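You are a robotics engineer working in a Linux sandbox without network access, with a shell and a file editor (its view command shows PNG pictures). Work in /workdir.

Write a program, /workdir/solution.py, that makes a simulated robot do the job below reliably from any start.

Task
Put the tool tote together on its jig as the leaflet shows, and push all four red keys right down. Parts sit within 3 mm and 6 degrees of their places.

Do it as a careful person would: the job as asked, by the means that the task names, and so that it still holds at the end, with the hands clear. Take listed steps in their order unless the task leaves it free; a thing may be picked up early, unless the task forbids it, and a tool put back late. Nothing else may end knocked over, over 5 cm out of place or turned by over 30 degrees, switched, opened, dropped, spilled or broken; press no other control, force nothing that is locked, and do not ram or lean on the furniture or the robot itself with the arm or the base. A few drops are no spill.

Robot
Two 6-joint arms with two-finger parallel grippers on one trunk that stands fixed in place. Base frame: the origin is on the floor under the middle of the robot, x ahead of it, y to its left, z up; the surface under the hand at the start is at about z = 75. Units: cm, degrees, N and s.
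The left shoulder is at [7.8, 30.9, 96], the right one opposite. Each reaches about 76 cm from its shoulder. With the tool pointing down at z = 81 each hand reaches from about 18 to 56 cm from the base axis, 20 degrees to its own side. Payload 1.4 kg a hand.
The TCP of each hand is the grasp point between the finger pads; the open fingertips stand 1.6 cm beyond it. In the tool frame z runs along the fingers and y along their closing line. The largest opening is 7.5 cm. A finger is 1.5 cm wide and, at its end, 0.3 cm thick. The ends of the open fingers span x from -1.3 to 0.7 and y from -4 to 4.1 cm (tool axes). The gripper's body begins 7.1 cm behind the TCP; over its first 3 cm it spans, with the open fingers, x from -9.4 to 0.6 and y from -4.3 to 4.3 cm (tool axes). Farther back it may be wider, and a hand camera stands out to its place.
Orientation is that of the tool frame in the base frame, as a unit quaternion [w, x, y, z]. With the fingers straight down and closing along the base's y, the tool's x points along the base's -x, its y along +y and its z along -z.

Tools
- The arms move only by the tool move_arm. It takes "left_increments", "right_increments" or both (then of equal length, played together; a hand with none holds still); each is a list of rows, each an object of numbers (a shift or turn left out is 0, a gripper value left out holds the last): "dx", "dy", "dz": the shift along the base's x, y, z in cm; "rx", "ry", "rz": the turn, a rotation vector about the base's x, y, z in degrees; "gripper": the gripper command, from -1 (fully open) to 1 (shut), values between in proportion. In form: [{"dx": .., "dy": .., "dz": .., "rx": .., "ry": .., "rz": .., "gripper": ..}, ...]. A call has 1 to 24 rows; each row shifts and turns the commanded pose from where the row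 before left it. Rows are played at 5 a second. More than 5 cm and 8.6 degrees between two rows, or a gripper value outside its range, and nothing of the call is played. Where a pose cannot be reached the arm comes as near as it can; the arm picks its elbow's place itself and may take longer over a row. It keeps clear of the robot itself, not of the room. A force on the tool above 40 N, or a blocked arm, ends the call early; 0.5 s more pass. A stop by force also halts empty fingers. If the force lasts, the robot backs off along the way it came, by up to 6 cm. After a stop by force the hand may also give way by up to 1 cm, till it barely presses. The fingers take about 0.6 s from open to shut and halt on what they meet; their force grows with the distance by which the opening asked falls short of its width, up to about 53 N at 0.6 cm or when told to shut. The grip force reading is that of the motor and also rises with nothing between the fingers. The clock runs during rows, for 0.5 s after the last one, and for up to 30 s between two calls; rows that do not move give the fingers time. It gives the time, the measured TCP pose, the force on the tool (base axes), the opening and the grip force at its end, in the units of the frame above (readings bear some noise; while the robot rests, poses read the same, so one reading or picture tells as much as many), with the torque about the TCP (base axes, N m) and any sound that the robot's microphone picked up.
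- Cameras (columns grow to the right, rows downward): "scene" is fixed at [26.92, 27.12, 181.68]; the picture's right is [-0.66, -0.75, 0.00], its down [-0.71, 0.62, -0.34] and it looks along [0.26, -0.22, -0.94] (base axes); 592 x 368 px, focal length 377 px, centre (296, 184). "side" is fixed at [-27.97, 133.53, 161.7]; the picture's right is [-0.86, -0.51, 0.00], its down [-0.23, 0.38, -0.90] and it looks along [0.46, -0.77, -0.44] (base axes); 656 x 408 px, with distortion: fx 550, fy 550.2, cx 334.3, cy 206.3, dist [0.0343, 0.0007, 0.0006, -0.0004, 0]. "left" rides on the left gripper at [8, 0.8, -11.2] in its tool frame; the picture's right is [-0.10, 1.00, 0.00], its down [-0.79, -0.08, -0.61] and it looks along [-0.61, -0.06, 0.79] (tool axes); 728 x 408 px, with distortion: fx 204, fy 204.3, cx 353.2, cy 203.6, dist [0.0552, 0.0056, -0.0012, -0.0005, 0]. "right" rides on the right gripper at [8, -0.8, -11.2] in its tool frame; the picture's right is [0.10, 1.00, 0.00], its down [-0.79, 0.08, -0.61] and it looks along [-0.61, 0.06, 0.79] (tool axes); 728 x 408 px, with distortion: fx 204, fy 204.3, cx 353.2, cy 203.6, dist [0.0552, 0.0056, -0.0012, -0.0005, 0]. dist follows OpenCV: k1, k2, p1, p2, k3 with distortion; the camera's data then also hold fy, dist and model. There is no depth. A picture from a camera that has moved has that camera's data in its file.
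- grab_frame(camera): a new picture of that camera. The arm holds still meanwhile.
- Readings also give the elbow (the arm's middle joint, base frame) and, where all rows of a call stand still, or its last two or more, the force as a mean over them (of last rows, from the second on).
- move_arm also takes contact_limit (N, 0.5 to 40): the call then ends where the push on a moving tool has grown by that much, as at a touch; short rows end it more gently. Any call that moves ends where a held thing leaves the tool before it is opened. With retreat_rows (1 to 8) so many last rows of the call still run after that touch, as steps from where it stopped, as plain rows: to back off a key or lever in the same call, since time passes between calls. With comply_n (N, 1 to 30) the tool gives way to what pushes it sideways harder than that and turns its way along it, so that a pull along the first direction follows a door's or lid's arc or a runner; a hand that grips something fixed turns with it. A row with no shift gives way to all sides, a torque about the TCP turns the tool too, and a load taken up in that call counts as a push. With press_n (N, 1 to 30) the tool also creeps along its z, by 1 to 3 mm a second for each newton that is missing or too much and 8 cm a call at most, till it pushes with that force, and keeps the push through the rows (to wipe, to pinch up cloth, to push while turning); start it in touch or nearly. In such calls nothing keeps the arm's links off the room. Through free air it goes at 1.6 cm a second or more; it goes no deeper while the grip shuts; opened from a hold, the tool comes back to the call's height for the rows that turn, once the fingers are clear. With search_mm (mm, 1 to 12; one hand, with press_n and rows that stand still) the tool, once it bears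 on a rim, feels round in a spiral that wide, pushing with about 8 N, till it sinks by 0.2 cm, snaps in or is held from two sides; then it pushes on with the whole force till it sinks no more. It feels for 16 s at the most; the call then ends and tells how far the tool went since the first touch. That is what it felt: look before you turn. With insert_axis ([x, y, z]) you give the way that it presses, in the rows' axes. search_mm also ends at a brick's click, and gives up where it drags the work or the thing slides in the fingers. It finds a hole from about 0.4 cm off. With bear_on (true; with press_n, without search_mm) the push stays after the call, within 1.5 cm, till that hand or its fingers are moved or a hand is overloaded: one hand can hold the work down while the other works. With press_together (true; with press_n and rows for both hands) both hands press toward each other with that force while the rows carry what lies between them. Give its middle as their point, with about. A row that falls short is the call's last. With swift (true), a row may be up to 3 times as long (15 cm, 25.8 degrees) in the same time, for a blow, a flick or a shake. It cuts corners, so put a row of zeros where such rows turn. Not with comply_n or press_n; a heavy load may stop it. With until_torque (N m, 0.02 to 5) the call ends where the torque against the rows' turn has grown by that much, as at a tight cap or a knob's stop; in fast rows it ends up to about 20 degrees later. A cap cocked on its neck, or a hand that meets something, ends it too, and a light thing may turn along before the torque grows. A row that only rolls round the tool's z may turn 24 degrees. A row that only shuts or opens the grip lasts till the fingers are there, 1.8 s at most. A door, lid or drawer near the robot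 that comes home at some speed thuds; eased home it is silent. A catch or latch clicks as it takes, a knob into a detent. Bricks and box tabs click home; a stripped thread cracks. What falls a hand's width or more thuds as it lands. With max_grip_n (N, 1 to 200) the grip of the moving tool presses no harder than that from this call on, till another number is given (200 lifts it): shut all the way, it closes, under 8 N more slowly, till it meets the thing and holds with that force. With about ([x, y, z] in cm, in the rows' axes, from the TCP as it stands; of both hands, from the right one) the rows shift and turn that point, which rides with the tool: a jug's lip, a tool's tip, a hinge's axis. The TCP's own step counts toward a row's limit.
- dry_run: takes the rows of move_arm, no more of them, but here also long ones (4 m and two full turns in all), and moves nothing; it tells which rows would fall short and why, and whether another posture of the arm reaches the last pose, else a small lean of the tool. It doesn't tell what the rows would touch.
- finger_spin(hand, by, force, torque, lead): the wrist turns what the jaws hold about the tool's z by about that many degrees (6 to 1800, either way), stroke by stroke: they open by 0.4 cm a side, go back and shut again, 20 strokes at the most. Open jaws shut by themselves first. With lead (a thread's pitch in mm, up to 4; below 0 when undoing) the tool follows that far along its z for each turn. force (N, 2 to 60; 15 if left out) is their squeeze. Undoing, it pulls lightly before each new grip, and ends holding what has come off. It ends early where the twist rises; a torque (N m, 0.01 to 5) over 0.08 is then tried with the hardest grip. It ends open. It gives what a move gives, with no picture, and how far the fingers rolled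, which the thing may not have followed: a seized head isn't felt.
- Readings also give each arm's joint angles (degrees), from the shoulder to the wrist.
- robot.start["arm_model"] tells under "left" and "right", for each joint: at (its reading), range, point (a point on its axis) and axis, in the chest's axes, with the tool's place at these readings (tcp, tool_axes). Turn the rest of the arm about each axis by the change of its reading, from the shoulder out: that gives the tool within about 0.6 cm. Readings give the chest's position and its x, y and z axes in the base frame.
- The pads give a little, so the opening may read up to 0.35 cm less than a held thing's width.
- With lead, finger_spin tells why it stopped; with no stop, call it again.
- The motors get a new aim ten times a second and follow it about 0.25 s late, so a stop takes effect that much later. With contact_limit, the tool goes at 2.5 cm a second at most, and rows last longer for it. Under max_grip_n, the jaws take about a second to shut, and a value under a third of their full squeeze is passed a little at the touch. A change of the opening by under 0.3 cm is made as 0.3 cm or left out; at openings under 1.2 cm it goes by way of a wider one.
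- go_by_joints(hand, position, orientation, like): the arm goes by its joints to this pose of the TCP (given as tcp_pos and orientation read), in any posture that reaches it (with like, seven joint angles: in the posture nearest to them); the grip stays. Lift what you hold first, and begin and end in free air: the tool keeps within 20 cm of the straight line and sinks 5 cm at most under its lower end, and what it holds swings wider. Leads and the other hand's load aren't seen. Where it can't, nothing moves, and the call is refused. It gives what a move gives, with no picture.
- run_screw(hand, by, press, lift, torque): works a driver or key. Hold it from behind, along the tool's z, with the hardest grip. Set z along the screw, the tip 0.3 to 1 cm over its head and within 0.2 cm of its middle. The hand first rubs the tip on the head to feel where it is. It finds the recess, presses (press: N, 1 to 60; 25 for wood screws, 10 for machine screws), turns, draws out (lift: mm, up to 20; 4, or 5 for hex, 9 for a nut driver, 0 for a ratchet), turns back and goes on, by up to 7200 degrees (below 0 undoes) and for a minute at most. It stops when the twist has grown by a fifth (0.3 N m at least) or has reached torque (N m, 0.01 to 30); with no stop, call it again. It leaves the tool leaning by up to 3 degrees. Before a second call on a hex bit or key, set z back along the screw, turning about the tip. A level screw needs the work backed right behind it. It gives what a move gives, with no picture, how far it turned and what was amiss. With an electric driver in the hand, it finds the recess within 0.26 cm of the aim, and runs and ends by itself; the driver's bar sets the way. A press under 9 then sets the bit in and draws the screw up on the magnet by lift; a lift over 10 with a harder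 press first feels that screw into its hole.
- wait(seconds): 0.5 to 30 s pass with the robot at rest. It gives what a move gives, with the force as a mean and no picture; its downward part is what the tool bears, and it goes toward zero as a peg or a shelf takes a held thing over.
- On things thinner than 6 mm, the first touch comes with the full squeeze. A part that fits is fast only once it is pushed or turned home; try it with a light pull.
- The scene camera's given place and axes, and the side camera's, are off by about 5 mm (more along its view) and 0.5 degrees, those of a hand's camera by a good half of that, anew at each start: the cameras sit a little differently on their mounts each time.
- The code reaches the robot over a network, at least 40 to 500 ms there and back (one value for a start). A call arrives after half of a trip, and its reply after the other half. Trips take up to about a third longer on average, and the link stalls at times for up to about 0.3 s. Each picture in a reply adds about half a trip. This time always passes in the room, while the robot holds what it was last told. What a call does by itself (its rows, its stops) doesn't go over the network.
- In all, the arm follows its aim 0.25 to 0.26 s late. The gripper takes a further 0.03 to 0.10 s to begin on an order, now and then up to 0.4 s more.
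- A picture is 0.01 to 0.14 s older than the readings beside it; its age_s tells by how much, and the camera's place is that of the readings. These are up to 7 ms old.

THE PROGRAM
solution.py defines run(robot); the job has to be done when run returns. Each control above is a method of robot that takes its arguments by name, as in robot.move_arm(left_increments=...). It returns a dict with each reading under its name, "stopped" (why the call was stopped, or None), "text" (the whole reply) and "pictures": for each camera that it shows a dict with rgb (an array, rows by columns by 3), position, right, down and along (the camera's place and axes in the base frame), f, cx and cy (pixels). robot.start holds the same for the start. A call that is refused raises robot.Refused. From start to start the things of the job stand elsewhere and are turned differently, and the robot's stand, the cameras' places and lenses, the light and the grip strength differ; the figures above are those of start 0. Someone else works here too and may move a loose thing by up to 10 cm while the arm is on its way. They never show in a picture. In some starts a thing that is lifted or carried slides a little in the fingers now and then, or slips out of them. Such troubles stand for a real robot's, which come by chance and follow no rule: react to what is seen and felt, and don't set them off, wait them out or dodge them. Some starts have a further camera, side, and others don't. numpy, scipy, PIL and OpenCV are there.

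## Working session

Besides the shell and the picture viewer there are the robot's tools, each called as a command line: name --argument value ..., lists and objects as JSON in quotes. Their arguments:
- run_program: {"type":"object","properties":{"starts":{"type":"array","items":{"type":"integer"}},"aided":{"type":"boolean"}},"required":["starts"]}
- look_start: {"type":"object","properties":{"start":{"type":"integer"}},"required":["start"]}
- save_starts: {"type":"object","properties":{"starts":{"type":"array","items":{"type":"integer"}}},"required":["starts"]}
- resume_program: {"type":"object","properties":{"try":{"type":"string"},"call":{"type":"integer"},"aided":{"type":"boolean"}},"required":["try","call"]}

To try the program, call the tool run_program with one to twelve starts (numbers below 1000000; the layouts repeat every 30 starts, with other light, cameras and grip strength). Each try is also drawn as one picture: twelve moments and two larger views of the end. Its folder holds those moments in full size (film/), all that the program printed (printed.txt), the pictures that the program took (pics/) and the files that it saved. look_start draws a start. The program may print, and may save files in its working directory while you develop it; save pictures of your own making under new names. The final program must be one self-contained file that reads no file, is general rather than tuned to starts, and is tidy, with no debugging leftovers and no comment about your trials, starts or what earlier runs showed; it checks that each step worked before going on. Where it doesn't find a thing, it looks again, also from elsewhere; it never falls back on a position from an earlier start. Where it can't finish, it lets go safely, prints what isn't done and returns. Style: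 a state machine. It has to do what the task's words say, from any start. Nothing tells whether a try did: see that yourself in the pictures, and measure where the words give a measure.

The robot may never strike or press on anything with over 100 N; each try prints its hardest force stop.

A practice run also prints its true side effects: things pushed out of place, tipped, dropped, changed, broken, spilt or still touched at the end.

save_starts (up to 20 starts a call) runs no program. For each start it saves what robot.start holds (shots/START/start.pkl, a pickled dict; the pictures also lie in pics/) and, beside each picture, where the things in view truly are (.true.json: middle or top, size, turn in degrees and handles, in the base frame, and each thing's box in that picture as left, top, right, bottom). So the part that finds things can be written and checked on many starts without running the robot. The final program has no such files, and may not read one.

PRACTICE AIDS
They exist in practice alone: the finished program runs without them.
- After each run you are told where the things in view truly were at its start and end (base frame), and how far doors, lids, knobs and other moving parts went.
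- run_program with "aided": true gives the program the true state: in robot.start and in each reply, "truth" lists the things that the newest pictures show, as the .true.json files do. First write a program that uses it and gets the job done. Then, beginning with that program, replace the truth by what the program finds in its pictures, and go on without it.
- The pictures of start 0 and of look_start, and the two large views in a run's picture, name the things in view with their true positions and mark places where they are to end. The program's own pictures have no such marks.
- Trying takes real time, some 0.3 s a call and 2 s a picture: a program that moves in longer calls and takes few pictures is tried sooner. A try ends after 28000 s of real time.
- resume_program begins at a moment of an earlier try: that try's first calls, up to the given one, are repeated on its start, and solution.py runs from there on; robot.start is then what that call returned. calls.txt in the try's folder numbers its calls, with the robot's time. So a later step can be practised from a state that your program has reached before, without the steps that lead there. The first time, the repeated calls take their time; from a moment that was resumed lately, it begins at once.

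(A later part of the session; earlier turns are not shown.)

```bash
cd /workdir && cat src/20_shapes.py src/45_leaflet.py
```

```text
# ---------------------------------------------------------------- the kit, the jig and the hand

TABLE_HEIGHT = 75.0
BOARD_THICKNESS = 1.1
FLOOR = 3.8
END_Y, SIDE_X, DIVIDER_Y, KEY_Y, HANDLE_Z = 10.7, 5.0, 3.5, 12.1, 12.2
KEY_NECK = 0.2
BOARD_MIDDLE, BOARD_REACH = np.array([-2.5, 0]), np.array([17.5, 46])
RACK, POCKETS = (-10.0, 26.5), (-7.2, -2.4, 2.4, 7.2)


def bottom_shape():
    tenons = bevel(box(-2, 2, -15, 15, 2.4, FLOOR), "xy", (1.78, 15), (2, 14.7), MIRROR_BOTH)
    tenons = bevel(tenons, "yz", (15, 3.6), (14.7, FLOOR), MIRROR_ONE)
    tenons = bevel(tenons, "yz", (15, 2.6), (14.7, 2.4), MIRROR_ONE)
    holes = [box(-0.53, 0.53, 11.3 * s, 12.9 * s, 0, 9) for s in (1, -1)]
    cleats = [box(-4.7, 4.7, 6.15 * s, 7.2 * s, 1.5, 2.4) for s in (1, -1)]
    return Shape(carve(tenons, [box(-9, 9, -10, 10, 0, 9)] + holes)
                 + [box(-5.5, 5.5, -10, 10, 2.4, FLOOR)] + cleats, "pine")


def end_shape():
    """Stands on its origin, with its grooves toward -y."""
    panel = bevel(box(-6.6, 6.6, -0.7, 0.7, 0, 14.6), "xz", (2.6, 14.6), (6.6, 9), MIRROR_ONE)
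    grooves = [box(4.46 * s, 5.54 * s, -2, -0.2, 3.75, 20) for s in (1, -1)]
    holes = [box(-3.6, 3.6, -2, 2, -1, 1), box(-2.05, 2.05, -2, 2, 2.35, 3.85),
             box(-1.15, 1.15, -2, 2, 11.35, 13.05)]
    return Shape(carve(panel, grooves + holes), "cherry")


def side_shape():
    """Stands on its origin, with its grooves toward -y."""
    plank = bevel(box(-10.45, 10.45, -0.5, 0.5, 0, 5), "xz", (10.25, 0), (10.45, 0.3), MIRROR_ONE)
    return Shape(carve(plank, [box(3.06 * s, 3.94 * s, -2, -0.1, -1, 9) for s in (1, -1)]), "pine")


def divider_shape():
    plate = bevel(box(-4.85, 4.85, -0.4, 0.4, 0, 4.8), "xz", (4.65, 0), (4.85, 0.3), MIRROR_ONE)
    return Shape([bevel(plate, "xz", (4.7, 4.8), (4.85, 4.55), MIRROR_ONE)], "beech")


def handle_shape():
    bar = bevel(box(-15, 15, -1.1, 1.1, -0.8, 0.8), "xy", (15, 0.85), (14.55, 1.1), MIRROR_BOTH)
    bar = bevel(bar, "xz", (15, 0.57), (14.55, 0.8), MIRROR_BOTH)
    return Shape(carve(bar, [box(11.3 * s, 12.9 * s, -0.53, 0.53, -2, 2) for s in (1, -1)]), "walnut")


def key_shape():
    """The head is up and broad along x."""
    shank = box(-0.5, 0.5, -0.69, 0.69, -2.6, KEY_NECK)
    shank = bevel(shank, "xz", (0.2, -2.6), (0.5, -1.4), MIRROR_ONE)
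    shank = bevel(shank, "yz", (0.38, -2.6), (0.69, -1.4), MIRROR_ONE)
    head = bevel(box(-1.1, 1.1, -0.7, 0.7, KEY_NECK, 2.6), "yz", (0.44, 2.6), (0.7, 2.34), MIRROR_ONE)
    return Shape([shank, bevel(head, "xz", (0.84, 2.6), (1.1, 2.34), MIRROR_ONE)], "red", pitch=0.15)


def holder_shape(inner, outer, slot, width, height):
    return Shape([box(inner * a, outer * a, slot * b, width * b, 0, height) for a, b in MIRROR_BOTH],
                 "pine")


def jig_shapes():
    """Name, shape and place of everything that is fixed to the board."""
    fences = [box(5.6 * s, 6.6 * s, -4, 4, 0, 3.3) for s in (1, -1)]
    pockets = [box(-0.58, 0.58, y - 0.78, y + 0.78, -1, 9) for y in POCKETS]
    for_end = holder_shape(4.2, 6.2, 0.75, 1.25, 1.4)
    for_side = holder_shape(7.0, 8.2, 0.55, 1.05, 1.0)
    for_divider = holder_shape(2.9, 4.1, 0.45, 0.95, 1.0)
    return [("board", Shape([box(-20, 15, -46, 46, -BOARD_THICKNESS, 0)], "blue", 0.6), (0, 0)),
            ("label", Shape([box(11, 14.1, -10, 10, 0, 0.02)], "white"), (0, 0)),
            ("block", Shape([box(-5.5, 5.5, -6, 6, 0, 2.4)] + fences, "beech"), (0, 0)),
            ("rack", Shape(carve(box(-1.3, 1.3, -9, 9, 0, 3), pockets), "pine"), RACK),
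            ("holder", for_end, (5, 22.2)), ("holder", for_end, (5, -22.2)),
            ("holder", for_side, (0, -30)), ("holder", for_side, (0, -36)),
            ("holder", for_divider, (5, 29)), ("holder", for_divider, (5, 34.5))]


def finger_shape():
    """The finger on the tool's +y side, with its pad at y = 0."""
    tip = bevel(box(-2.72, 0.75, 0, 0.62, -1.48, 1.38), "xz", (-0.8, 1.38), (-2.72, -1.48))
    root = bevel(box(-6, 0.75, 0, 2.65, -6.3, -1.48), "xz", (-2.72, -1.48), (-3.74, -3))
    return Shape([bevel(tip, "yz", (0.24, 1.38), (0.62, -1.48)), bevel(root, "yz", (0.62, -1.48), (1.68, -4))], "black")


def carriage_shape():
    """The broad root of that finger."""
    return Shape([box(-9.4, 0.8, 0, 2.75, -6.8, -5.1)], "black", 2.0)


def palm_shape():
    return Shape([box(-9.4, 0.7, -4.4, 4.4, -14, -6.7)], "black", 2.0)


def wrist_shape():
    """The gripper's motor, and the camera with its strut."""
    return Shape([box(-8, -0.8, -3.6, 3.6, -23, -14), box(1, 10.2, -2.4, 2.4, -14.6, -10.2)], "black", 4.0)


def limb_shape():
    return Shape([box(-4.5, 4.5, -4.5, 4.5, -4, 29)], "black", 8.0)


@functools.lru_cache(maxsize=32)
def hand_points(opening):
    """Points on the fingers, the palm, the motor and the camera, in the tool's frame."""
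    points = []
    for z, far, thickness in ((1.6, -0.4, 0.3), (1.1, -0.75, 0.4), (0.6, -1.1, 0.55), (0, -1.5, 0.7),
                              (-0.8, -2.1, 0.9), (-1.6, -2.8, 1.1), (-2.4, -3.5, 1.35),
                              (-3.2, -4.2, 1.65), (-4, -5.1, 2), (-4.6, -6, 2.3),
                              (-5.1, -9.7, 2.75), (-6.2, -9.7, 2.75), (-7, -9.7, 2.75)):
        across = np.array([opening / 2, opening / 2 + thickness])
        points += itertools.product(np.linspace(far, 0.8, int(0.8 - far) + 2), np.r_[across, -across], [z])
    for x, y, z in itertools.product(np.linspace(-9.4, 0.6, 9), np.linspace(-4.3, 4.3, 9), (-6.2, -7.6, -9)):
        if z > -7 or abs(y) > 4.2 or abs(x + 4.4) > 4.9:
            points.append((x, y, z))
    for angle, z in itertools.product(np.arange(12) * 30 * DEG, np.arange(-10, -20, -1.5)):
        points.append((2.9 * np.cos(angle) - 4.4, 2.9 * np.sin(angle), z))
    strut = np.linspace((-1.5, 0, -13), (8.5, 0, -12.2), 9)
    camera = np.array(list(itertools.product((-1.4, 0, 1.4), (-2.1, -0.7, 0.7, 2.1), (-2.8, -1.4, 0))))
    return np.vstack([points, strut + Y, strut - Y, carry(shift(8, 0, -11.2) @ spin("y", -37.6 * DEG), camera)])


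# ---------------------------------------------------------------- what the leaflet asks for

CONTACT = shift(0.15, 0, 1.0)
SAME, HALF_TURN, QUARTER_TURN = np.eye(4), spin("z", np.pi), spin("z", np.pi / 2)
OVERTURN = spin("x", np.pi)


def centre_of(part):
    return part.pose @ shift((part.shape.low + part.shape.high) / 2)


def hold_at(spot, heading, lean, roll=0):
    """The tool whose pads meet at a spot."""
    return tool_at(spot, heading, lean, roll) @ inverse(CONTACT)


def lying(height, axis="x", angle=0):
    return shift(0, 0, height) @ spin(axis, angle * DEG)


def holds_from_above(rest, spots, headings, leans=(0, 15, 30), skews=((0, 0),)):
    """Holds on a part that lies on the board, with the fingertips just clear of the board.

    A skew turns the fingers off the part's axes: about the vertical, and to the side."""
    return tuple(inverse(rest) @ shift(*spot, 0.2 + 0.6 * (np.cos(lean * DEG) + abs(np.sin(lean * DEG))) + 0.022 * abs(tilt))
                 @ spin("z", (heading + turn) * DEG) @ spin("x", tilt * DEG) @ hold_at((0, 0, 0), 0, lean)
                 for turn, tilt in skews for spot in spots for lean in leans for heading in headings)


def gripped_axis(hold):
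    return np.abs(hold[:3, 1]).argmax()


def squared(hold):
    """The hold once the pads have centred and squared the part between them."""
    pads, axis = hold @ CONTACT, gripped_axis(hold)
    turn = Rotation.align_vectors(np.eye(3)[axis] * np.sign(pads[axis, 1]), pads[:3, 1])[0].as_matrix()
    return pose(turn @ pads[:3, :3], pads[:3, 3] * (np.arange(3) != axis)) @ inverse(CONTACT)


class Kind(NamedTuple):
    """Weight, the turns that leave such a part the same, the ways in which it can lie on the board
    with the likeliest first, and holds that serve to move it about."""
    weight: float
    turns: tuple
    rests: tuple
    lifts: tuple = ()


KEY_FLAT, KEY_ON_EDGE = lying(0.7, "x", 90), lying(1.1, "y", 90)
ANY_LEAN, TURNED = (0, 15, 30, 45, -12), ((0, 0), (20, 0), (-20, 0))
SKEWED = TURNED + tuple(itertools.product((0, 20, -20), (14, -14)))
KINDS = dict(
    end=Kind(1.2, (SAME,), (lying(0.7, "x", 90), lying(0.7, "x", -90), SAME)),
    side=Kind(0.5, (SAME,), (lying(0.5, "x", 90), lying(0.5, "x", -90), SAME)),
    divider=Kind(0.2, (SAME, HALF_TURN), (lying(0.4, "x", 90), SAME)),
    handle=Kind(0.6, (SAME, HALF_TURN, OVERTURN, OVERTURN @ HALF_TURN), (lying(0.8), lying(1.1, "x", 90)),
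                holds_from_above(lying(0.8), [(0, 0), (-4, 0), (-8, 0)], (0, 180))
                + holds_from_above(lying(0.4, "x", 90), [(0, 0), (-4, 0)], (0, 180))),
    key=Kind(0.05, (SAME, HALF_TURN), (KEY_FLAT, KEY_ON_EDGE),
             holds_from_above(KEY_FLAT, [(0, -1.3)], (90, -90), ANY_LEAN)
             + holds_from_above(lying(0.4, "y", 90), [(1.3, 0)], (0, 180), ANY_LEAN)
             + holds_from_above(KEY_FLAT, [(0, 0)], (0, 180), ANY_LEAN, TURNED)
             + holds_from_above(KEY_ON_EDGE, [(0, 0)], (90, -90), ANY_LEAN)
             + holds_from_above(KEY_FLAT, [(0, -2.1), (0, 1.2)], (90, -90), ANY_LEAN, SKEWED)))

HANDLE_END_HOLDS = [inverse(QUARTER_TURN) @ hold_at((0, 13.8, 0.1), -90, lean) for lean in (35, 28, 42, 20, 13)]


class Fit(NamedTuple):
    """How far short of its place a part is once its hosts guide it, how far it can then be off its line,
    and how loosely it sits in the end."""
    entry: float
    play: float
    slack: np.ndarray


FITS = dict(end=Fit(4.2, 0.7, spread((0.05, 0.15, 0.01), (0.4, 0.1, 1.0))),
            key=Fit(1.8, 0.6, spread((0.04, 0.08, 0.3), (1.5, 0.5, 1.0))),
            side=Fit(7.3, 0.38, spread((0.06, 0.1, 0.12), (0.5, 0.8, 0.3))),
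            divider=Fit(4.2, 0.45, spread((0.08, 0.08, 0.12), (0.8, 0.5, 0.8))),
            handle=Fit(24.5, 1.0, spread((0.06, 0.2, 0.04), (0.2, 1.0, 0.3))))


class Slot:
    """The place of one part in the tote: which hand fits it, by what way and with which holds,
    and the spots of the parts already there that take it."""

    def __init__(self, label, kind, sign, goal, way, tools, hosts):
        self.label, self.kind, self.sign, self.nominal, self.hosts = label, kind, sign, goal, hosts
        self.offsets = np.array(way, float)
        self.holds = [inverse(goal) @ tool for tool in tools]
        self.part, self.setbacks, self.relays = None, 0, 0

    @property
    def goal(self):
        """Where the part belongs, given where its hosts truly are."""
        spots = np.array([spot for _, spot in self.hosts], float)
        moves = np.array([carry(host.part.pose @ inverse(host.nominal), spot[None])[0] - spot
                          for (host, _), spot in zip(self.hosts, spots)])
        span = spots[-1] - spots[0]
        turn = np.cross(span, moves[-1] - moves[0]) / (span @ span + 1e-9)
        step = np.r_[moves.mean(0) * (1, 1, self.kind in ("key", "handle")), turn * (self.kind == "handle", 0, 1)]
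        return shift(spots.mean(0)) @ twist(step) @ shift(-spots.mean(0)) @ self.nominal

    @property
    def way(self):
        return shift(self.offsets) @ self.goal

    @property
    def inward(self):
        return -np.sign(self.offsets[-2]) * np.eye(3)[np.abs(self.offsets[-2]).argmax()]

    def short_by(self, part):
        """How far a part still has to slide in."""
        return (self.goal - part.pose)[:3, 3] @ self.inward

    def astray(self, part):
        """Above 1 if a part is farther off the line into its place than it could be in there."""
        offset = apart(self.goal, part.pose)
        return max(np.abs(offset[:3] * (self.inward == 0)).max() / FITS[self.kind].play, np.linalg.norm(offset[3:]) / (12 * DEG))

    def is_near(self, part):
        return self.astray(part) < 4 and -1 < self.short_by(part) < FITS[self.kind].entry + 5

    def has_taken(self, part):
        return self.astray(part) < 1 and -1 < self.short_by(part) < FITS[self.kind].entry + 0.25

    def is_met(self):
        """Whether the part sits in its place."""
        offset = apart(self.goal @ inverse(self.part.pose) @ centre_of(self.part), centre_of(self.part))
        return offset[:3] @ self.inward < 0.22 and np.linalg.norm(offset[:3]) < 0.6 and np.linalg.norm(offset[3:]) < 6 * DEG


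def leaflet():
    """The slots in the order of the leaflet; sign is 1 for the left hand and -1 for the right."""
    names = {1: "left", -1: "right"}
    bottom = Slot("bottom", "bottom", 1, SAME, [], [], [])

    def end(s):
        return Slot(f"{names[s]} end", "end", s, shift(0, s * END_Y, 0) @ (SAME if s > 0 else HALF_TURN),
                    [(0, 5.6 * s, 2.4), (0, 5.4 * s, 0), (0, 0, 0)],
                    [hold_at((-0.8, s * END_Y, 9), 0, lean) for lean in (35, 45, 25)], [(bottom, (0, 14 * s, 3))])

    def key(s, host, level):
        return Slot(f"{names[s]} key of the {host.label}", "key", s, shift(0, s * KEY_Y, level - KEY_NECK),
                    [(0, 0.4 * s, 4.2), (0, 0, 0)],
                    [hold_at((0, s * (KEY_Y + 0.3), level + 1.3), -90 * s, lean, 180) for lean in (45, 40, 50)],
                    [(host, (0, s * KEY_Y, level))])

    def side(name, s, y, leans):
        return Slot(f"{name} side", "side", -1, shift(s * SIDE_X, 0, FLOOR) @ spin("z", -s * np.pi / 2),
                    [(0, 0, 9.2), (0, 0, 4.6), (0, 0, 0)], [hold_at((s * SIDE_X, y, FLOOR + 3.7), 90, lean) for lean in leans],
                    [(host, (s * SIDE_X, 10.5 * host.sign, 10)) for host in ends])

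    def divider(s):
        return Slot(f"{names[s]} divider", "divider", 1, shift(0, s * DIVIDER_Y, FLOOR), [(0, 0, 6), (0, 0, 0)],
                    [hold_at((x, s * DIVIDER_Y, FLOOR + z), 0, lean)
                     for x, z, lean in ((0, 3.6, 40), (0, 3.6, 48), (-1.2, 3.9, 55), (-2, 4.0, 55))],
                    [(host, (0.98 * host.nominal[0, 3], s * DIVIDER_Y, 8.8)) for host in sides])

    ends = [end(1), end(-1)]
    sides = [side("far", 1, 0, (60, 58)), side("near", -1, -1, (32, 40, 50))]
    handle = Slot("handle", "handle", 1, shift(0, 0, HANDLE_Z) @ QUARTER_TURN, [(0, 28.6, 0), (0, 12, 0)],
                  [hold_at((0, 1.2, HANDLE_Z + 0.2), -90, lean) for lean in (30, 22, 38)],
                  [(host, (0, END_Y * host.sign, HANDLE_Z)) for host in ends])
    return [bottom, *ends, key(1, bottom, FLOOR), key(-1, bottom, FLOOR), *sides, divider(-1), divider(1),
            handle, key(1, handle, HANDLE_Z + 0.8), key(-1, handle, HANDLE_Z + 0.8)]
```

```bash
cd /workdir && cat src/60_plan.py
```

```text
# ---------------------------------------------------------------- keeping clear of things

# Degrees by which an arm may swing across the robot's front to work down at the board.
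MOST_SWING = 60


class Grasp(NamedTuple):
    """A way to take a part: the turn under which it is seen, the tool's pose on it, and the opening."""
    merit: float
    arm: Arm
    part: Body
    turn: np.ndarray
    hold: np.ndarray
    opening: float


def gripped_width(part, hold):
    hold = squared(hold)
    pads = carry(hold, np.array(list(itertools.product((-0.3, 0.15, 0.6), [0], (0.3, 0.65, 1.0, 1.4)))))
    return sum(20 - part.shape.cast(pads - 20 * way, np.tile(way, (len(pads), 1)))[0].min()
               for way in (hold[:3, 1], -hold[:3, 1]))


def backed_off(tool, distance):
    """The tool drawn back, half along its fingers and half upward."""
    back = Z - 0.7 * tool[:3, 2]
    return shift(np.multiply.outer(distance, back / np.linalg.norm(back))) @ tool


class Planner:
    """Checks and finds ways for a hand, and for what it carries, among the known bodies."""

    def __init__(self, world):
        self.world, self.failed = world, []
        self.backdrop = Shape([box(17.5, 60, -90, 90, -BOARD_THICKNESS, 27)], "white", 50)
        self.trunk = Shape([box(-30, 15.5, -30, 30, 0, 85.5)], "black", 50)

    @property
    def surroundings(self):
        """The leaflet with all that is behind the jig, and the robot's own trunk."""
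        return [(self.backdrop, SAME), (self.trunk, self.world.arms[0].base)]

    def arm_gaps(self, arm, angles, opening, ignore=(), load=None, more=()):
        """The least gap of the hand, its load and the forearm in each posture; the board may come nearer."""
        world = self.world
        points = hand_points(opening) if load is None else np.vstack([hand_points(opening), load])
        points = carry(arm.place(angles), points)
        joints = carry(arm.base, arm.joint_lines(angles)[0])
        limbs = np.concatenate([np.linspace(joints[..., k, :], joints[..., k + 1, :], 5, axis=-2) for k in (2, 3)], -2)
        more, ignore = [*more, *self.surroundings], [*ignore, world.fixed[0]]
        beside = (np.abs(points[..., :2] - BOARD_MIDDLE) - BOARD_REACH).max(-1)
        above = np.minimum(np.maximum(points[..., 2], beside), points[..., 2] + BOARD_THICKNESS)
        return np.min([world.gaps(points, ignore, 3.0, more).min(-1), above.min(-1) + 0.6,
                       world.gaps(limbs, ignore, 8.0, more).min(-1) - 5], axis=0)

    def in_the_way(self, arm, tools=()):
        """The solids of the other arm and its load, where it is and at further poses."""
        other = arm.other
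        return [solid for tool in (other.pose, *tools) for solid in self.world.arm_solids(other, tool)
                + ([(other.held.shape, tool @ other.held.local)] if other.held else [])]

    def ladder(self, arm, foot, opening, load):
        """Postures that rise from a pose for as long as they stay clear, aslant if they must, and their gaps."""
        heights, ladders = np.arange(0, 26, 0.8), []
        rises = [np.outer(heights, Z + slant) for slant in (0 * Z, -0.3 * X, 0.3 * Y, -0.3 * Y, 0.3 * X, -foot[:3, 2])]
        for rise in [*rises, np.outer(heights, Z) - np.outer(np.minimum(heights, 2.4), Z + foot[:3, 2])]:
            rungs = arm.angles_for(shift(rise) @ foot)
            rungs = arm.eased_in(rungs, rungs[:1])
            gaps = self.arm_gaps(arm, rungs, opening, load=load, more=self.in_the_way(arm))
            ladders.append((rungs, gaps, min(gaps[0] - 0.2, 0.8) - np.minimum.accumulate(gaps)))
            if ladders[-1][2].max() < 0:
                break
        least = max(min(squeeze[5] for _, _, squeeze in ladders), 0) + 1e-6
        rungs, gaps, squeeze = max(ladders, key=lambda ladder: np.sum(ladder[2] < least))
        return rungs[squeeze < min(least, 0.6)], gaps[squeeze < min(least, 0.6)]

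    def withdraw(self, arm):
        """Raises an empty hand off whatever it is at."""
        rungs = self.ladder(arm, arm.pose, arm.opening, np.zeros((0, 3)))[0][:6]
        if len(rungs) > 1:
            arm.sweep(rungs, 0.8)

    def objection(self, arm, postures):
        """What the robot would have against running through some postures."""
        postures = postures[np.unique(np.linspace(0, len(postures) - 1, 22).round().astype(int))]
        text = arm.robot.dry_run(**{arm.name + "_increments": arm.rows(postures, (99, 180))})["text"]
        return text if "would meet" in text else ""

    def crossings(self):
        """Heights at which to cross over, each with two bends to the path and the gap to keep: the plainest first."""
        levels, random = (-9, 3, 6, 9, 12, 15, 18, 21, 25, 30), np.random.default_rng(0)
        yield from ((level, np.zeros((2, 6)), 1.8) for level in levels)
        for k in range(300):
            bends = random.normal(size=(2, 6)) * [[1], [0.5]] * (12, 20, 20, 20, 12, 12) * min(0.4 + k / 100, 1.5) * DEG
            yield random.choice(levels), bends, 1.8 if k < 150 else 1.0

    def travel(self, arm, goal, opening=None):
        """Takes the hand to a pose by the lowest way that is clear: up, across by the joints, and down."""
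        if arm.room(arm.angles_for(goal)) < -3:
            raise Setback(f"the {arm.name} arm cannot reach that far")
        load = carry(arm.held.local, arm.held.shape.outline) if arm.held else np.zeros((0, 3))
        widest, more, objections = max(arm.opening, opening or 0), self.in_the_way(arm), 0
        ladders = [self.ladder(arm, arm.pose, arm.opening, load), self.ladder(arm, goal, opening or arm.opening, load)]
        levels = [carry(arm.place(rungs), np.vstack([hand_points(widest), load]))[..., 2].min(1) for rungs, _ in ladders]
        for level, bends, margin in self.crossings():
            (up, up_gaps), (down, down_gaps) = [[column[:np.sum(heights < level) + 1] for column in ladder]
                                                for ladder, heights in zip(ladders, levels)]
            ends = np.array([up[-1], down[-1]])
            shares = np.linspace(0, 1, int((np.ptp(ends, axis=0).max() + 3 * np.abs(bends).max()) / (2 * DEG)) + 2)
            across = np.c_[1 - shares, shares] @ ends + np.sin(np.outer(shares, (np.pi, 2 * np.pi))) @ bends
            across = arm.eased_in(across, ends)
            gaps = self.arm_gaps(arm, across, widest, load=load, more=more)
            if gaps.min() > margin and objections < 20:
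                if not self.objection(arm, np.vstack([up[::3], across, down[::-3]])):
                    break
                objections += 1
        else:
            raise Setback(f"no clear way for the {arm.name} arm")
        for leg, gaps, width in ((up, up_gaps, None), (across, gaps, opening), (down[::-1], down_gaps, None)):
            if len(leg) > 1:
                arm.sweep(leg, 2.6 if gaps.min() > 1.5 else 1.3, width)

    def shown(self, arm, spots, tools, margin):
        """For each pose of an open hand, which spots lie within its picture and not behind its fingers."""
        eye, hand = arm.mount[:3, 3], self.world.hand_solids(arm, SAME, OPEN - margin / 25)
        free = np.isinf(cast(hand, eye, (carry(inverse(tools), spots) - eye).reshape(-1, 3))[0])
        return free.reshape(len(tools), -1) & arm.lens.contains(arm.lens.project(spots, tools @ arm.mount), margin)

    def vantage(self, arm, spots, toward, distance, busy=()):
        """A pose from which the camera sees the spots, as nearly as it can from the given side and
        distance, and clear of the poses that the other hand is about to take."""
        world, other = self.world, arm.other
        tools = np.array([tool_at((0, 0, 0), heading, lean)
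                          for heading in range(-90, 91, 15) for lean in range(-12, 61, 12)])
        sights = np.array([(across, -up, 1) for across in (-0.9, -0.45, 0, 0.45, 0.9) for up in (0.15, 0.55)])
        sights /= np.linalg.norm(sights, axis=1, keepdims=True)
        cameras, scales = tools @ arm.mount, np.array([1, 1.25, 1.55])[:, None, None]
        lines = sights @ np.swapaxes(cameras[:, :3, :3], 1, 2)
        eyes = spots.mean(0) - distance * scales[..., None] * lines
        tools = (shift(eyes - cameras[:, None, :3, 3]) @ tools[:, None]).reshape(-1, 4, 4)
        eyes, angles = eyes.reshape(-1, 3), arm.angles_for(tools)
        costs = np.arccos(np.clip(-lines @ toward / np.linalg.norm(toward), -1, 1)) + 0.6 * (scales - sights[:, 2])
        costs = costs.ravel() + 4 * (1 - self.shown(arm, spots, tools, 25).mean(1))
        costs += 0.08 * np.linalg.norm(angles - arm.angles, axis=1)
        order = np.argsort(costs)
        order = order[(arm.room(angles[order]) > 3) & (angles[order, 2] > LEAST_BEND + EASY_MARGIN[2])]
        more = self.in_the_way(arm, busy) if len(busy) else []
        solids = [body.solid for body in world.bodies] + (world.arm_solids(other) if len(busy) else [])
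        for batch in np.array_split(order, len(order) // 150 + 1):
            batch = batch[world.gaps(carry(tools[batch], hand_points(OPEN)[::11]), more=more + self.surroundings).min(1) > 2.5]
            if not len(batch):
                continue
            sight = (spots - eyes[batch, None]).reshape(-1, 3)
            far = np.linalg.norm(sight, axis=1)
            hidden = cast(solids, np.repeat(eyes[batch], len(spots), 0), sight / far[:, None])[0] < far - 0.3
            hidden = hidden.reshape(len(batch), -1).mean(1)
            for k in np.argsort(costs[batch] + 3 * hidden)[:25]:
                if hidden[k] < 0.6 and self.arm_gaps(arm, angles[batch[k]], OPEN, more=more) > 2.2:
                    if not len(busy) or self.arms_pass(arm, angles[batch[k]], busy):
                        return tools[batch[k]]
        return None

    def arms_pass(self, arm, angles, busy):
        """Whether the robot lets an arm take a posture, with room to spare, and the other one its poses."""
        other = arm.other
        postures = np.vstack([other.angles, other.angles_for(busy)])
        forearms = [np.linspace(*np.moveaxis(which.joint_lines(at)[0][..., 2:4, :], -2, 0), 8).reshape(-1, 3)
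                    for which, at in ((arm, angles), (other, postures))]
        if cKDTree(forearms[0]).query(forearms[1])[0].min() < 20:
            return False
        own = arm.rows(np.linspace(arm.angles, angles + (3 * DEG * -arm.sign, 0, 0, 0, 0, 0), 8), (99, 180))
        theirs = other.rows(postures, (99, 180))
        reply = arm.robot.dry_run(**{arm.name + "_increments": own + [{}] * len(theirs),
                                     other.name + "_increments": [{}] * len(own) + theirs})
        return "other arm" not in reply["text"]

    def approach(self, part, hold):
        """How far the hand must back off from a hold to be clear of the part."""
        distances = np.arange(2, 9, 0.5)
        tips = carry(inverse(part.pose) @ backed_off(part.pose @ hold, distances), hand_points(0.0)[:40])
        clear = part.shape.distance(tips.reshape(-1, 3)).reshape(len(distances), -1).min(1) > 0.9
        return distances[np.argmax(clear)]

    def merit(self, arm, tools, opening, ignore):
        """From 0 to 1 by how easily the hand gets to these poses; below 0 if it does not."""
        angles = arm.angles_for(tools)
        room = (min(arm.room(angles).min(), MOST_SWING + (arm.sign * angles[..., 0]).min() / DEG) + 2) / 10
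        return room if room < 0 else min(room, (self.arm_gaps(arm, angles, opening, ignore).min() - 0.1) / 0.6, 1)

    def grasps(self, arm, part, holds, place=None):
        """The ways to take a part where it is, or at another place, with one of the holds; the best first."""
        found = []
        for (rank, hold), turn in itertools.product(enumerate(holds), KINDS[part.name].turns):
            tool = (part.pose if place is None else place) @ turn @ hold
            if tool[2, 2] > -0.4 or abs(tool[2, 1]) > 0.6 or arm.room(arm.angles_for(tool)) < -2:
                continue
            for slack, loss in ((2.2, 0), (1.4, 0.1), (0.8, 0.3)):
                opening = round(gripped_width(part, hold) + slack, 1)
                if not 0 < opening <= OPEN or part.shape.distance(carry(hold, hand_points(opening))).min() < 0.18:
                    break
                merit = self.merit(arm, backed_off(tool, np.linspace(0, self.approach(part, hold), 4)), opening, [part])
                loss += 0.3 * sum(np.abs(apart(tool, other) / spread(2, 20)).max() < 1 for other in self.failed)
                if merit > 0:
                    found.append(Grasp(merit - loss - 0.2 * rank / len(holds), arm, part, turn, hold, opening))
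                if merit > 0.85:
                    break
            if sum(grasp.merit > 0.85 for grasp in found) > 7:
                break
        return sorted(found, key=lambda grasp: -grasp.merit)

    def free_places(self, part, sign):
        """Poses on free stretches of the board, the handiest for the arm on that side first."""
        rest = KINDS[part.name].rests[0]
        if part.name == "key":
            spots = [(x, y + 3 * sign) for x in (-13, -16.5) for y in (0, -5, 5, -10, 10)]
            headings = [-90 - sign * angle for angle in (20, -5, 50, 90, -45, 135, -90, 180)]
        elif part.name == "handle":
            spots, headings = [(-2, 41), (-4, 39), (-1, 43), (-14.5, 8), (-17, 8), (-15, 0)], (0, 90, 70, 110)
        else:
            spots = itertools.product((-12, -6, 0, 6), sign * np.arange(-9, 43, 3))
            spots = sorted((spot for spot in spots if spot[0] < -10 or abs(spot[1]) > 19),
                           key=lambda spot: np.linalg.norm(spot - part.pose[:2, 3]))
            rest, headings = SAME, sorted((0, 180, 90, -90), key=lambda angle: -spin("z", angle * DEG)[:3, 0] @ part.pose[:3, 0])
        for heading, spot in itertools.product(headings, spots):
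            place = shift(*spot, 0) @ spin("z", heading * DEG) @ rest
            points = carry(place, part.shape.outline)
            if (np.abs(points[:, :2] - BOARD_MIDDLE) < BOARD_REACH).all() and \
                    self.world.gaps(points, [part, self.world.fixed[0]]).min() > (2.5 if part.name == "key" else 1.0):
                yield place

    def handy_places(self, part, arm, holds):
        """The free places at which the arm could take a part with one of the holds."""
        return list(itertools.islice((place for place in self.free_places(part, arm.sign) if any(
            grasp.merit > 0.6 for grasp in self.grasps(arm, part, holds, place))), 16))

    def setting_down(self, arm, part, hold, place, tilts):
        """The pose in which a hand can leave a part at a place, tilted about its length if it is to roll over."""
        for turn, tilt in itertools.product(KINDS[part.name].turns, tilts):
            goal = place @ turn @ spin("z" if part.name == "key" else "x", tilt * DEG)
            goal = shift(0, 0, -carry(goal, part.shape.points)[:, 2].min()) @ goal
            tools = backed_off(goal @ hold, np.array([0, 2, 4]))
            if tools[0, 2, 2] < -0.4 and self.merit(arm, tools, gripped_width(part, hold) + 0.8, [part]) > 0.4:
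                return goal
        return None

    def relay(self, part, arm, holds):
        """A grasp on a part, and where to set it down so that the arm can then take it with one of the holds;
        failing that, so that it lies in the open and better turned."""
        lifts = [grasp for mover in self.world.arms for grasp in self.grasps(mover, part, KINDS[part.name].lifts or holds)]
        if not lifts:
            return None
        handy, places = self.handy_places(part, arm, holds), list(self.free_places(part, arm.sign))
        tilts = (48, -48) if abs(part.pose[2, gripped_axis(holds[0])]) > 0.7 else (0,)
        plans = []
        for choice, loss in ((handy, 0), (places, 0.4)):
            for grasp in sorted(lifts, key=lambda grasp: -grasp.merit):
                if plans and grasp.merit - loss < plans[-1][0].merit:
                    break
                goals = (self.setting_down(grasp.arm, part, squared(grasp.hold), place, tilts) for place in choice)
                goal = next((goal for goal in goals if goal is not None), None)
                if goal is not None:
                    plans.append((grasp._replace(merit=grasp.merit - loss), goal))
        return plans[-1] if plans else None

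    def plan(self, parts, arm, holds):
        """The best grasps on the parts, each with None, or with the place to set the part down at first."""
        plans = [(grasp, None) for part in parts for grasp in self.grasps(arm, part, holds)[:1]]
        if not any(grasp.merit > 0.55 for grasp, _ in plans):
            plans += filter(None, (self.relay(part, arm, holds) for part in parts))
        return plans

    def obstacles(self, slot, shape):
        """The loose parts that lie where a part has to pass to get into its slot."""
        frames = np.concatenate([between(a, b, np.linspace(0, 1, 12)) for a, b in zip(slot.way, slot.way[1:])])
        swept = carry(frames, shape.outline).reshape(-1, 3)
        return [part for part in self.world.parts if part.known and not part.slot and not slot.has_taken(part)
                and part.shape.distance(carry(inverse(part.pose), swept)).min() < 0.7]
```

```bash
cd /workdir && cat src/40_arm.py; sed -n '/^\[768\] == fetch/,/^\[863\] == relay/p' runs/039_start19/log.txt | cut -c1-230 | grep -v "look " | head -60
```

```text
# ---------------------------------------------------------------- one arm

OPEN = 7.5
JOINT_AXES = "zyyyxz"
FRICTION_LAG = np.array([0.12, 0.22, 0.22, 0.2, 0.2, 0.2]) * DEG
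STIFFNESS = np.array([80, 80, 80, 10, 10, 10]) * 100.0
LIMIT_MARGIN = 4 * DEG
LEAST_BEND = 15 * DEG
EASY_MARGIN = np.array([4, 4, 17, 6, 4, 4]) * DEG
# How the joints turn to draw the wrist straight toward the shoulder.
DRAW_IN = np.array([0, -0.5, 1, -0.5, 0, 0])


class Setback(Exception):
    """A step did not go as planned."""


def eased(count):
    shares = np.arange(1, count + 1) / count
    return shares * shares * (3 - 2 * shares)


def rows_for(frames, pace):
    """Rows needed for a path, at about so many cm (and twice as many degrees) a row."""
    steps = np.array([apart(b, a) for a, b in zip(frames, frames[1:])])
    effort = np.maximum(np.linalg.norm(steps[:, :3], axis=1), np.linalg.norm(steps[:, 3:], axis=1) / DEG / 2)
    return int(effort.max() * len(steps) / pace) + 1


class Arm:
    """Kinematics, the errors of the readings as far as they are known, and motion."""

    # Base, fingers and camera mount; then per joint its offset, sag, play and passing error.
    DOUBT = np.r_[spread((1.5, 1.5, 0.8), 1.2), spread(0.3, 1.5), spread(0.3, 0.35),
                  np.repeat((1.0, 0.6, 0.08, 0.1), 6) * DEG]

    def __init__(self, robot, name, base, first):
        self.robot, self.name, self.base = robot, name, base
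        self.block = np.arange(first, first + len(self.DOUBT))
        self.sign = 1 if name == "left" else -1
        self.other, self.held, self.width = None, None, 0.0
        self.fingers, self.errors = np.eye(4), np.zeros((4, 6))
        self.side, self.bias = np.zeros(6), np.zeros(6)
        self.travelled, self.tint = 0.0, np.zeros(2)
        self.angles = self.measure_links(robot.start)
        self.take(robot.start)
        self.aim = self.angles.copy()
        self.lens = Lens(robot.start["pictures"][name])
        self.mount = inverse(self.reading) @ self.lens.pose

    def read_pose(self, reply):
        turn = Rotation.from_quat(reply[self.name + "_orientation"], scalar_first=True)
        return pose(turn.as_matrix(), reply[self.name + "_tcp_pos"])

    def measure_links(self, start):
        """Takes the links and limits from the robot's own model, and returns the present joint angles."""
        model, used = start["arm_model"][self.name], [0, 1, 3, 4, 5, 6]
        points = np.array(model["point"])[used] + start["chest position"]
        axes, tool = np.array(model["axis"])[used], self.read_pose(start)
        along = np.linalg.lstsq(np.c_[axes[4], -axes[5]], points[5] - points[4], rcond=None)[0]
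        wrist = points[5] + along[1] * axes[5]
        self.wrist = carry(inverse(tool), wrist[None])[0]
        lengths = np.linalg.norm(np.diff([*points[1:4], wrist], axis=0), axis=1)
        self.links = np.array([points[0], (np.hypot(*(points[1] - points[0])[:2]), 0, (points[1] - points[0])[2]),
                               *np.outer(lengths, Z), (0, 0, 0)])
        angles = self.solve(tool)
        senses = np.sign((self.joint_lines(angles)[1] * axes).sum(1))
        room = (np.array(model["range"])[used] - np.array(model["at"])[used, None]) * DEG
        self.lowest, self.highest = np.sort(angles[:, None] + senses[:, None] * room).T
        self.lowest, self.highest = self.lowest + LIMIT_MARGIN, self.highest - LIMIT_MARGIN
        self.lowest[2] = LEAST_BEND
        return angles

    def chain(self, angles):
        frames = [np.eye(4)]
        for k, (link, axis) in enumerate(zip(self.links, JOINT_AXES)):
            frames.append(frames[-1] @ shift(link) @ spin(axis, angles[..., k]))
        return np.stack(frames[1:], -3)

    def flange(self, angles):
        return self.chain(angles)[..., 5, :, :] @ shift(-self.wrist)

    def joint_lines(self, angles):
        frames = self.chain(angles)
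        axes = [frames[..., k, :3, "xyz".index(axis)] for k, axis in enumerate(JOINT_AXES)]
        return frames[..., :3, 3], np.stack(axes, -2)

    def solve(self, tool):
        """Joint angles for tool poses in the base frame; out of reach the elbow is straight."""
        turn = tool[..., :3, :3]
        wrist = tool[..., :3, 3] + turn @ self.wrist - self.links[0]
        upper, fore, hand = self.links[2:5, 2]
        swing = np.arctan2(wrist[..., 1], wrist[..., 0])
        turn = spin("z", -swing)[..., :3, :3] @ turn
        pitch = np.pi - np.arctan2(turn[..., 0, 2], -turn[..., 2, 2])
        rest = spin("y", -pitch)[..., :3, :3] @ turn
        out = np.hypot(wrist[..., 0], wrist[..., 1]) - hand * np.sin(pitch) - self.links[1, 0]
        up = wrist[..., 2] - hand * np.cos(pitch) - self.links[1, 2]
        bend = np.arccos(np.clip((out ** 2 + up ** 2 - upper ** 2 - fore ** 2) / (2 * upper * fore), -1, 1))
        lift = np.arctan2(out, up) - np.arctan2(fore * np.sin(bend), upper + fore * np.cos(bend))
        return np.stack([swing, lift, bend, pitch - lift - bend, np.arctan2(-rest[..., 1, 2], rest[..., 2, 2]),
                         np.arctan2(-rest[..., 0, 1], rest[..., 0, 0])], -1)

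    def error_terms(self, angles, side):
        """What each kind of joint error is multiplied by in this posture."""
        points, axes = self.joint_lines(angles)
        masses = np.concatenate([points[..., 2:5, :], carry(self.flange(angles), np.array([[-3, 0, -9]]))], -2)
        weights = np.array([1.0, 0.9, 0.5, 0.8]) * (np.arange(6)[:, None] < np.array([2, 3, 4, 6]))
        levers = (weights[..., None] * (masses[..., None, :, :] - points[..., None, :])).sum(-2)
        load = (np.cross(Z, levers) * axes).sum(-1) / (1, 50, 50, 10, 10, 10)
        return np.stack(np.broadcast_arrays(1.0, load, -side, 1.0), -2)

    def error(self, angles, side):
        return (self.error_terms(angles, side) * self.errors).sum(-2)

    def place(self, angles):
        """Where the fingers truly are at these readings."""
        return self.base @ self.flange(angles + self.error(angles, self.side)) @ self.fingers

    def angles_for(self, tool):
        true = self.solve(inverse(self.base) @ tool @ inverse(self.fingers))
        return true - self.error(true - self.error(true, self.side), self.side)

    def room(self, angles):
        """How far the tightest joint stays inside its limits, in degrees."""
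        return np.minimum(angles - self.lowest, self.highest - angles).min(-1) / DEG

    def eased_in(self, angles, ends):
        """Postures kept well inside the limits, where the arm is steadier, unless the given ends lie farther out."""
        lowest, highest = np.minimum(self.lowest + EASY_MARGIN, ends.min(0)), np.maximum(self.highest - EASY_MARGIN, ends.max(0))
        return np.clip(angles + np.maximum(lowest[2] - angles[:, 2:3], 0) * DRAW_IN, lowest, highest)

    def refresh(self):
        self.pose = self.place(self.angles)

    @property
    def camera(self):
        return self.pose @ self.mount

    def link(self, size, camera=False):
        """How the fingers, or the camera, move with each of the unknowns."""
        points, axes = self.joint_lines(self.angles + self.error(self.angles, self.side))
        joints = adjoint(self.base) @ np.c_[np.cross(points, axes), axes].T
        out = np.zeros((6, size))
        out[:, self.block] = np.hstack([np.eye(6), adjoint(self.pose), adjoint(self.camera) * camera,
                                        *(joints * term for term in self.error_terms(self.angles, self.side))])
        return out

    def correct(self, step):
        step = step[self.block].reshape(-1, 6)
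        self.base = twist(step[0]) @ self.base
        self.fingers, self.mount = self.fingers @ twist(step[1]), self.mount @ twist(step[2])
        self.errors = self.errors + step[3:]
        self.refresh()

    def take(self, reply):
        self.reading = self.read_pose(reply)
        before, self.angles = self.angles, self.solve(self.reading)
        self.travelled += np.abs(self.angles - before).max()
        self.opening = reply[self.name + "_width"]
        self.force = np.array(reply[self.name + "_force"])
        self.refresh()

    def play(self, rows):
        """Returns why not all the rows were played, if so."""
        for first in range(0, len(rows), 24):
            reply = self.robot.move_arm(**{self.name + "_increments": rows[first:first + 24]})
            self.take(reply)
            self.other.take(reply)
            if reply["stopped"] or "out of reach" in reply["text"]:
                self.aim = self.angles.copy()
                return reply["stopped"] or "out of reach"
        return None

    def give(self, angles, force, spot):
        """How far the soft joints give when the hand exerts a force at a spot in the tool's frame."""
        points, axes = self.joint_lines(angles)
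        levers = carry(self.flange(angles), np.array([spot])) - points
        return np.cross(axes, levers) @ (force @ self.base[:3, :3]) / STIFFNESS

    def rows(self, aims, most=(4.8, 8.4)):
        """The rows that take the command through joint angles, none longer than so many cm and degrees."""
        frames, rows = self.flange(np.vstack([self.aim, aims])), []
        for start, end in zip(frames, frames[1:]):
            step = apart(end, start) / spread(1, 1)
            count = int((np.linalg.norm(step.reshape(2, 3), axis=1) / most).max()) + 1
            rows += [dict(zip(("dx", "dy", "dz", "rx", "ry", "rz"), (step / count).tolist())) for _ in range(count)]
        return rows

    def follow(self, path, touching=False, opening=None, lead=0.0):
        """Runs through joint angles, one a row, making up for the friction and play of the joints."""
        sides, side = [], self.side
        for step in np.diff([self.angles, *path], axis=0):
            side = np.clip(side + step / (0.12 * DEG), -1, 1)
            sides.append(side)
        if self.held:
            middle = carry(self.held.local, self.held.shape.outline).mean(0)
            lead = lead + self.give(path, KINDS[self.held.name].weight * Z, middle)
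        aims = path + lead + self.bias + FRICTION_LAG * sides + self.errors[2] * (sides - self.side)
        rows = self.rows(aims)
        if opening is not None:
            rows[0]["gripper"] = 1 - 2 * opening / OPEN
        self.aim, self.side = aims[-1], side
        reason = self.play(rows)
        if reason and (self.held or "left the tool" not in reason):
            raise Setback(f"the {self.name} arm was stopped: {reason}")
        if reason:
            self.follow(path[np.abs(path - self.angles).sum(1).argmin():], touching, opening)
        elif not touching and np.linalg.norm(self.miss(self.place(path[-1]))[:3]) > 2:
            self.ease_off()
            raise Setback(f"something holds the {self.name} arm back")
        elif not touching:
            lag = (aims - lead)[-1] - self.angles - FRICTION_LAG * self.side
            self.bias = np.clip(self.bias + 0.6 * np.clip(lag - self.bias, -DEG, DEG), -2 * DEG, 2 * DEG)

    def ease_off(self):
        """Takes the command back to where the arm is, so that it presses on nothing."""
        rows = self.rows([self.angles + self.bias])
        self.aim = self.angles + self.bias
        self.play(rows)

    def sweep(self, path, pace=2.6, opening=None):
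        """Runs smoothly along evenly spaced joint angles."""
        steps = eased(rows_for(self.flange(path), pace)) * (len(path) - 1)
        self.follow(np.transpose([np.interp(steps, range(len(path)), joint) for joint in path.T]), opening=opening)

    def slide(self, goal, pace=1.2, touching=False):
        """Moves the fingers along a straight line."""
        count = rows_for([self.pose, goal], pace)
        path = self.angles_for(between(self.pose, goal, eased(count)))
        if self.room(path[-1]) < -3:
            raise Setback(f"the {self.name} arm cannot reach that far")
        self.follow(path, touching)

    def miss(self, goal, spot=(0, 0, 0)):
        """How far a spot in the tool's frame is from where the goal would put it, and the turn left."""
        return apart(goal @ shift(spot), self.pose @ shift(spot))

    def settle(self, goal, shifts, turns=0.6, spot=(0, 0, 0), tries=5):
        """Corrects the pose until it is within the tolerances; returns whether it is."""
        for _ in range(tries):
            if (np.abs(self.miss(goal, spot)) < spread(shifts, turns)).all():
                return True
            self.slide(goal)
        return (np.abs(self.miss(goal, spot)) < spread(shifts, turns)).all()

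    def parked(self):
        return np.array([45 * self.sign, 0, 78, 92, 0, 25 * self.sign]) * DEG

    def grip(self, opening):
        self.play([{"gripper": 1 - 2 * opening / OPEN}])

[768] == fetch right key of the handle t=1151
[772] !! None ["right hand out of reach, approached as far as the arm can: row 4 (row 4: the arm would meet the robot's body; short by 0.9 cm and 0.0 degrees)", "right joints allow a turn about the tool's z of: [90.0, -150.0]"]
[772] ## right key of the handle, fetch: the right arm was stopped: out of reach
[772] == recover right key of the handle t=1160
[774] == next_slot right key of the handle t=1162
[774] == fetch right key of the handle t=1162
[777]  travel r (-15.79 -9.75 4.62) miss (0.17 0.01 0.06 | -0.2 -0.1 -0.2) room 4
[778]  find key (-16.56 -3.03 0.62) [0. 1. 0.] yaw 20 true(-16.5 -3.1 0.7 y175 t90) est-true(-0.06 0.07 -0.08)
[778] == fetch right key of the handle t=1170
[782]  travel r (-17.64 -3.42 4.22) miss (-0.09 0.09 -0.05 | -0.2 0.3 0.4) room 44
[783]  confirm key (-16.55 -3.02 0.63) true(-16.5 -3.1 0.7 y175 t90) est-true(-0.05 0.08 -0.07)
[784]  slide r  to (-17.63 -3.41 1.73) miss (-0.08 0.02 0.04 | 0.3 0.1 -0.0) F [1. 1. 1.]
[785]  confirm key (-16.54 -3.01 0.64) true(-16.5 -3.1 0.7 y175 t90) est-true(-0.04 0.09 -0.06)
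[786]  grip r 0 -> 2.09
[786]  took right key merit 1.00 open 4.4 [0]
[787]  slide r  to (-17.60 -3.40 3.90) miss (0.00 -0.05 0.05 | 0.0 -0.5 -0.1) F [-1. -1. -0.]
[788]  watch key at (-16.49 9.69 -10.01 | 77.3 -53.5 -54.7) inhand (0.01 0.02 -0.03 | -0.0 -0.0 -0.2) true(-16.5 -2.9 2.9 y164 t90) est-true(-0.04 0.03 -0.12)
[788] == relay right key of the handle t=1186
[792]  travel r (-17.56 -8.41 3.27) miss (-0.06 -0.14 0.09 | -0.6 0.2 0.2) room 50
[793]  watch key at (-16.37 4.67 -10.68 | 78.1 -54.5 -54.6) inhand (0.01 0.02 -0.02 | -0.0 -0.0 -0.2) true(-16.4 -7.9 2.2 y33 t91) est-true(-0.01 0.01 -0.10)
[794]  slide r  to (-17.56 -8.41 2.38) miss (0.01 0.03 -0.04 | 0.2 -0.1 0.0) F [-3. -2.  2.]
[795]  watch key at (-16.45 4.54 -11.42 | 77.5 -54.4 -54.5) inhand (0.01 0.03 -0.02 | -0.1 0.0 -0.2) true(-16.5 -8.1 1.5 y-20 t90) est-true(0.01 0.08 -0.14)
[796]  slide r T to (-17.56 -8.41 1.73) miss (-0.06 0.07 -0.03 | 0.3 0.1 -0.0) F [-0.  0.  0.]
[797]  grip r 2.8899999999999997 -> 2.9
[802]  travel r (-17.25 -1.44 4.53) miss (-0.06 -0.20 -0.00 | -0.3 0.3 0.2) room 29
[803]  find key (-16.49 -8.15 0.70) [0. 1. 0.] yaw 20 true(-16.5 -8.1 0.7 y175 t90) est-true(0.01 -0.05 0.00)
[803] == fetch right key of the handle t=1204
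[804]  dry right hand would fall short: row 22 (row 22: the arm would meet the robot's body; short by 3.6 cm and 0.0 degrees; no cl
[805]  dry right hand would fall short: row 22 (row 22: the arm would meet the robot's body; short by 3.6 cm and 0.0 degrees; no cl
[806]  dry right hand would fall short: row 22 (row 22: the arm would meet the robot's body; short by 2.6 cm and 0.0 degrees; no cl
[807]  dry right hand would fall short: row 22 (row 22: the arm would meet the robot's body; short by 1.7 cm and 0.0 degrees; no cl
[808]  dry right hand would fall short: row 22 (row 22: the arm would meet the robot's body; short by 3.5 cm and 0.0 degrees; no cl
[809]  dry right hand would fall short: row 22 (row 22: the arm would meet the robot's body; short by 1.9 cm and 0.0 degrees; no cl
[810]  dry right hand would fall short: row 22 (row 22: the arm would meet the robot's body; short by 1.7 cm and 0.0 degrees; no cl
[811]  dry right hand would fall short: row 22 (row 22: the arm would meet the robot's body; short by 3.6 cm and 0.0 degrees; no cl
[812]  dry right hand would fall short: row 22 (row 22: the arm would meet the robot's body; short by 2.0 cm and 0.0 degrees; no cl
[813]  dry right hand would fall short: row 22 (row 22: the arm would meet the robot's body; short by 3.6 cm and 0.0 degrees; no cl
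[814]  dry right hand would fall short: row 22 (row 22: the arm would meet the robot's body; short by 1.8 cm and 0.0 degrees; no cl
[815]  dry right hand would fall short: row 22 (row 22: the arm would meet the robot's body; short by 2.0 cm and 0.0 degrees; no cl
[816]  dry right hand would fall short: row 22 (row 22: the arm would meet the robot's body; short by 3.6 cm and 0.0 degrees; no cl
[817]  dry right hand would fall short: row 22 (row 22: the arm would meet the robot's body; short by 3.7 cm and 0.0 degrees; no cl
[818]  dry right hand would fall short: row 22 (row 22: the arm would meet the robot's body; short by 2.9 cm and 0.0 degrees; no cl
[819]  dry right hand would fall short: row 22 (row 22: the arm would meet the robot's body; short by 3.7 cm and 0.0 degrees; no cl
[820]  dry right hand would fall short: row 22 (row 22: the arm would meet the robot's body; short by 3.6 cm and 0.0 degrees; no cl
[821]  dry right hand would fall short: row 22 (row 22: the arm would meet the robot's body; short by 1.8 cm and 0.0 degrees; no cl
[822]  dry right hand would fall short: row 22 (row 22: the arm would meet the robot's body; short by 2.6 cm and 0.0 degrees; no cl
[823]  dry right hand would fall short: row 22 (row 22: the arm would meet the robot's body; short by 3.7 cm and 0.0 degrees; no cl
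[823] ## right key of the handle, fetch: no clear way for the right arm
[823] == recover right key of the handle t=1204
[825] == next_slot right key of the handle t=1221
[825] == fetch right key of the handle t=1221
[827]  travel r (-17.29 -1.49 4.66) miss (0.03 -0.03 -0.04 | -0.4 0.4 -0.0) room 29
[828]  find key (-16.49 -8.15 0.65) [-0.  1. -0.] yaw 20 true(-16.5 -8.1 0.7 y175 t90) est-true(0.01 -0.05 -0.05)
[828] == fetch right key of the handle t=1223
[829]  dry right hand would fall short: row 22 (row 22: the arm would meet the robot's body; short by 3.7 cm and 0.0 degrees; no cl
[830]  dry right hand would fall short: row 22 (row 22: the arm would meet the robot's body; short by 3.7 cm and 0.0 degrees; no cl
[831]  dry right hand would fall short: row 22 (row 22: the arm would meet the robot's body; short by 2.8 cm and 0.0 degrees; no cl
[832]  dry right hand would fall short: row 22 (row 22: the arm would meet the robot's body; short by 1.8 cm and 0.0 degrees; no cl
[833]  dry right hand would fall short: row 22 (row 22: the arm would meet the robot's body; short by 3.7 cm and 0.0 degrees; no cl
[834]  dry right hand would fall short: row 22 (row 22: the arm would meet the robot's body; short by 1.9 cm and 0.0 degrees; no cl
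```

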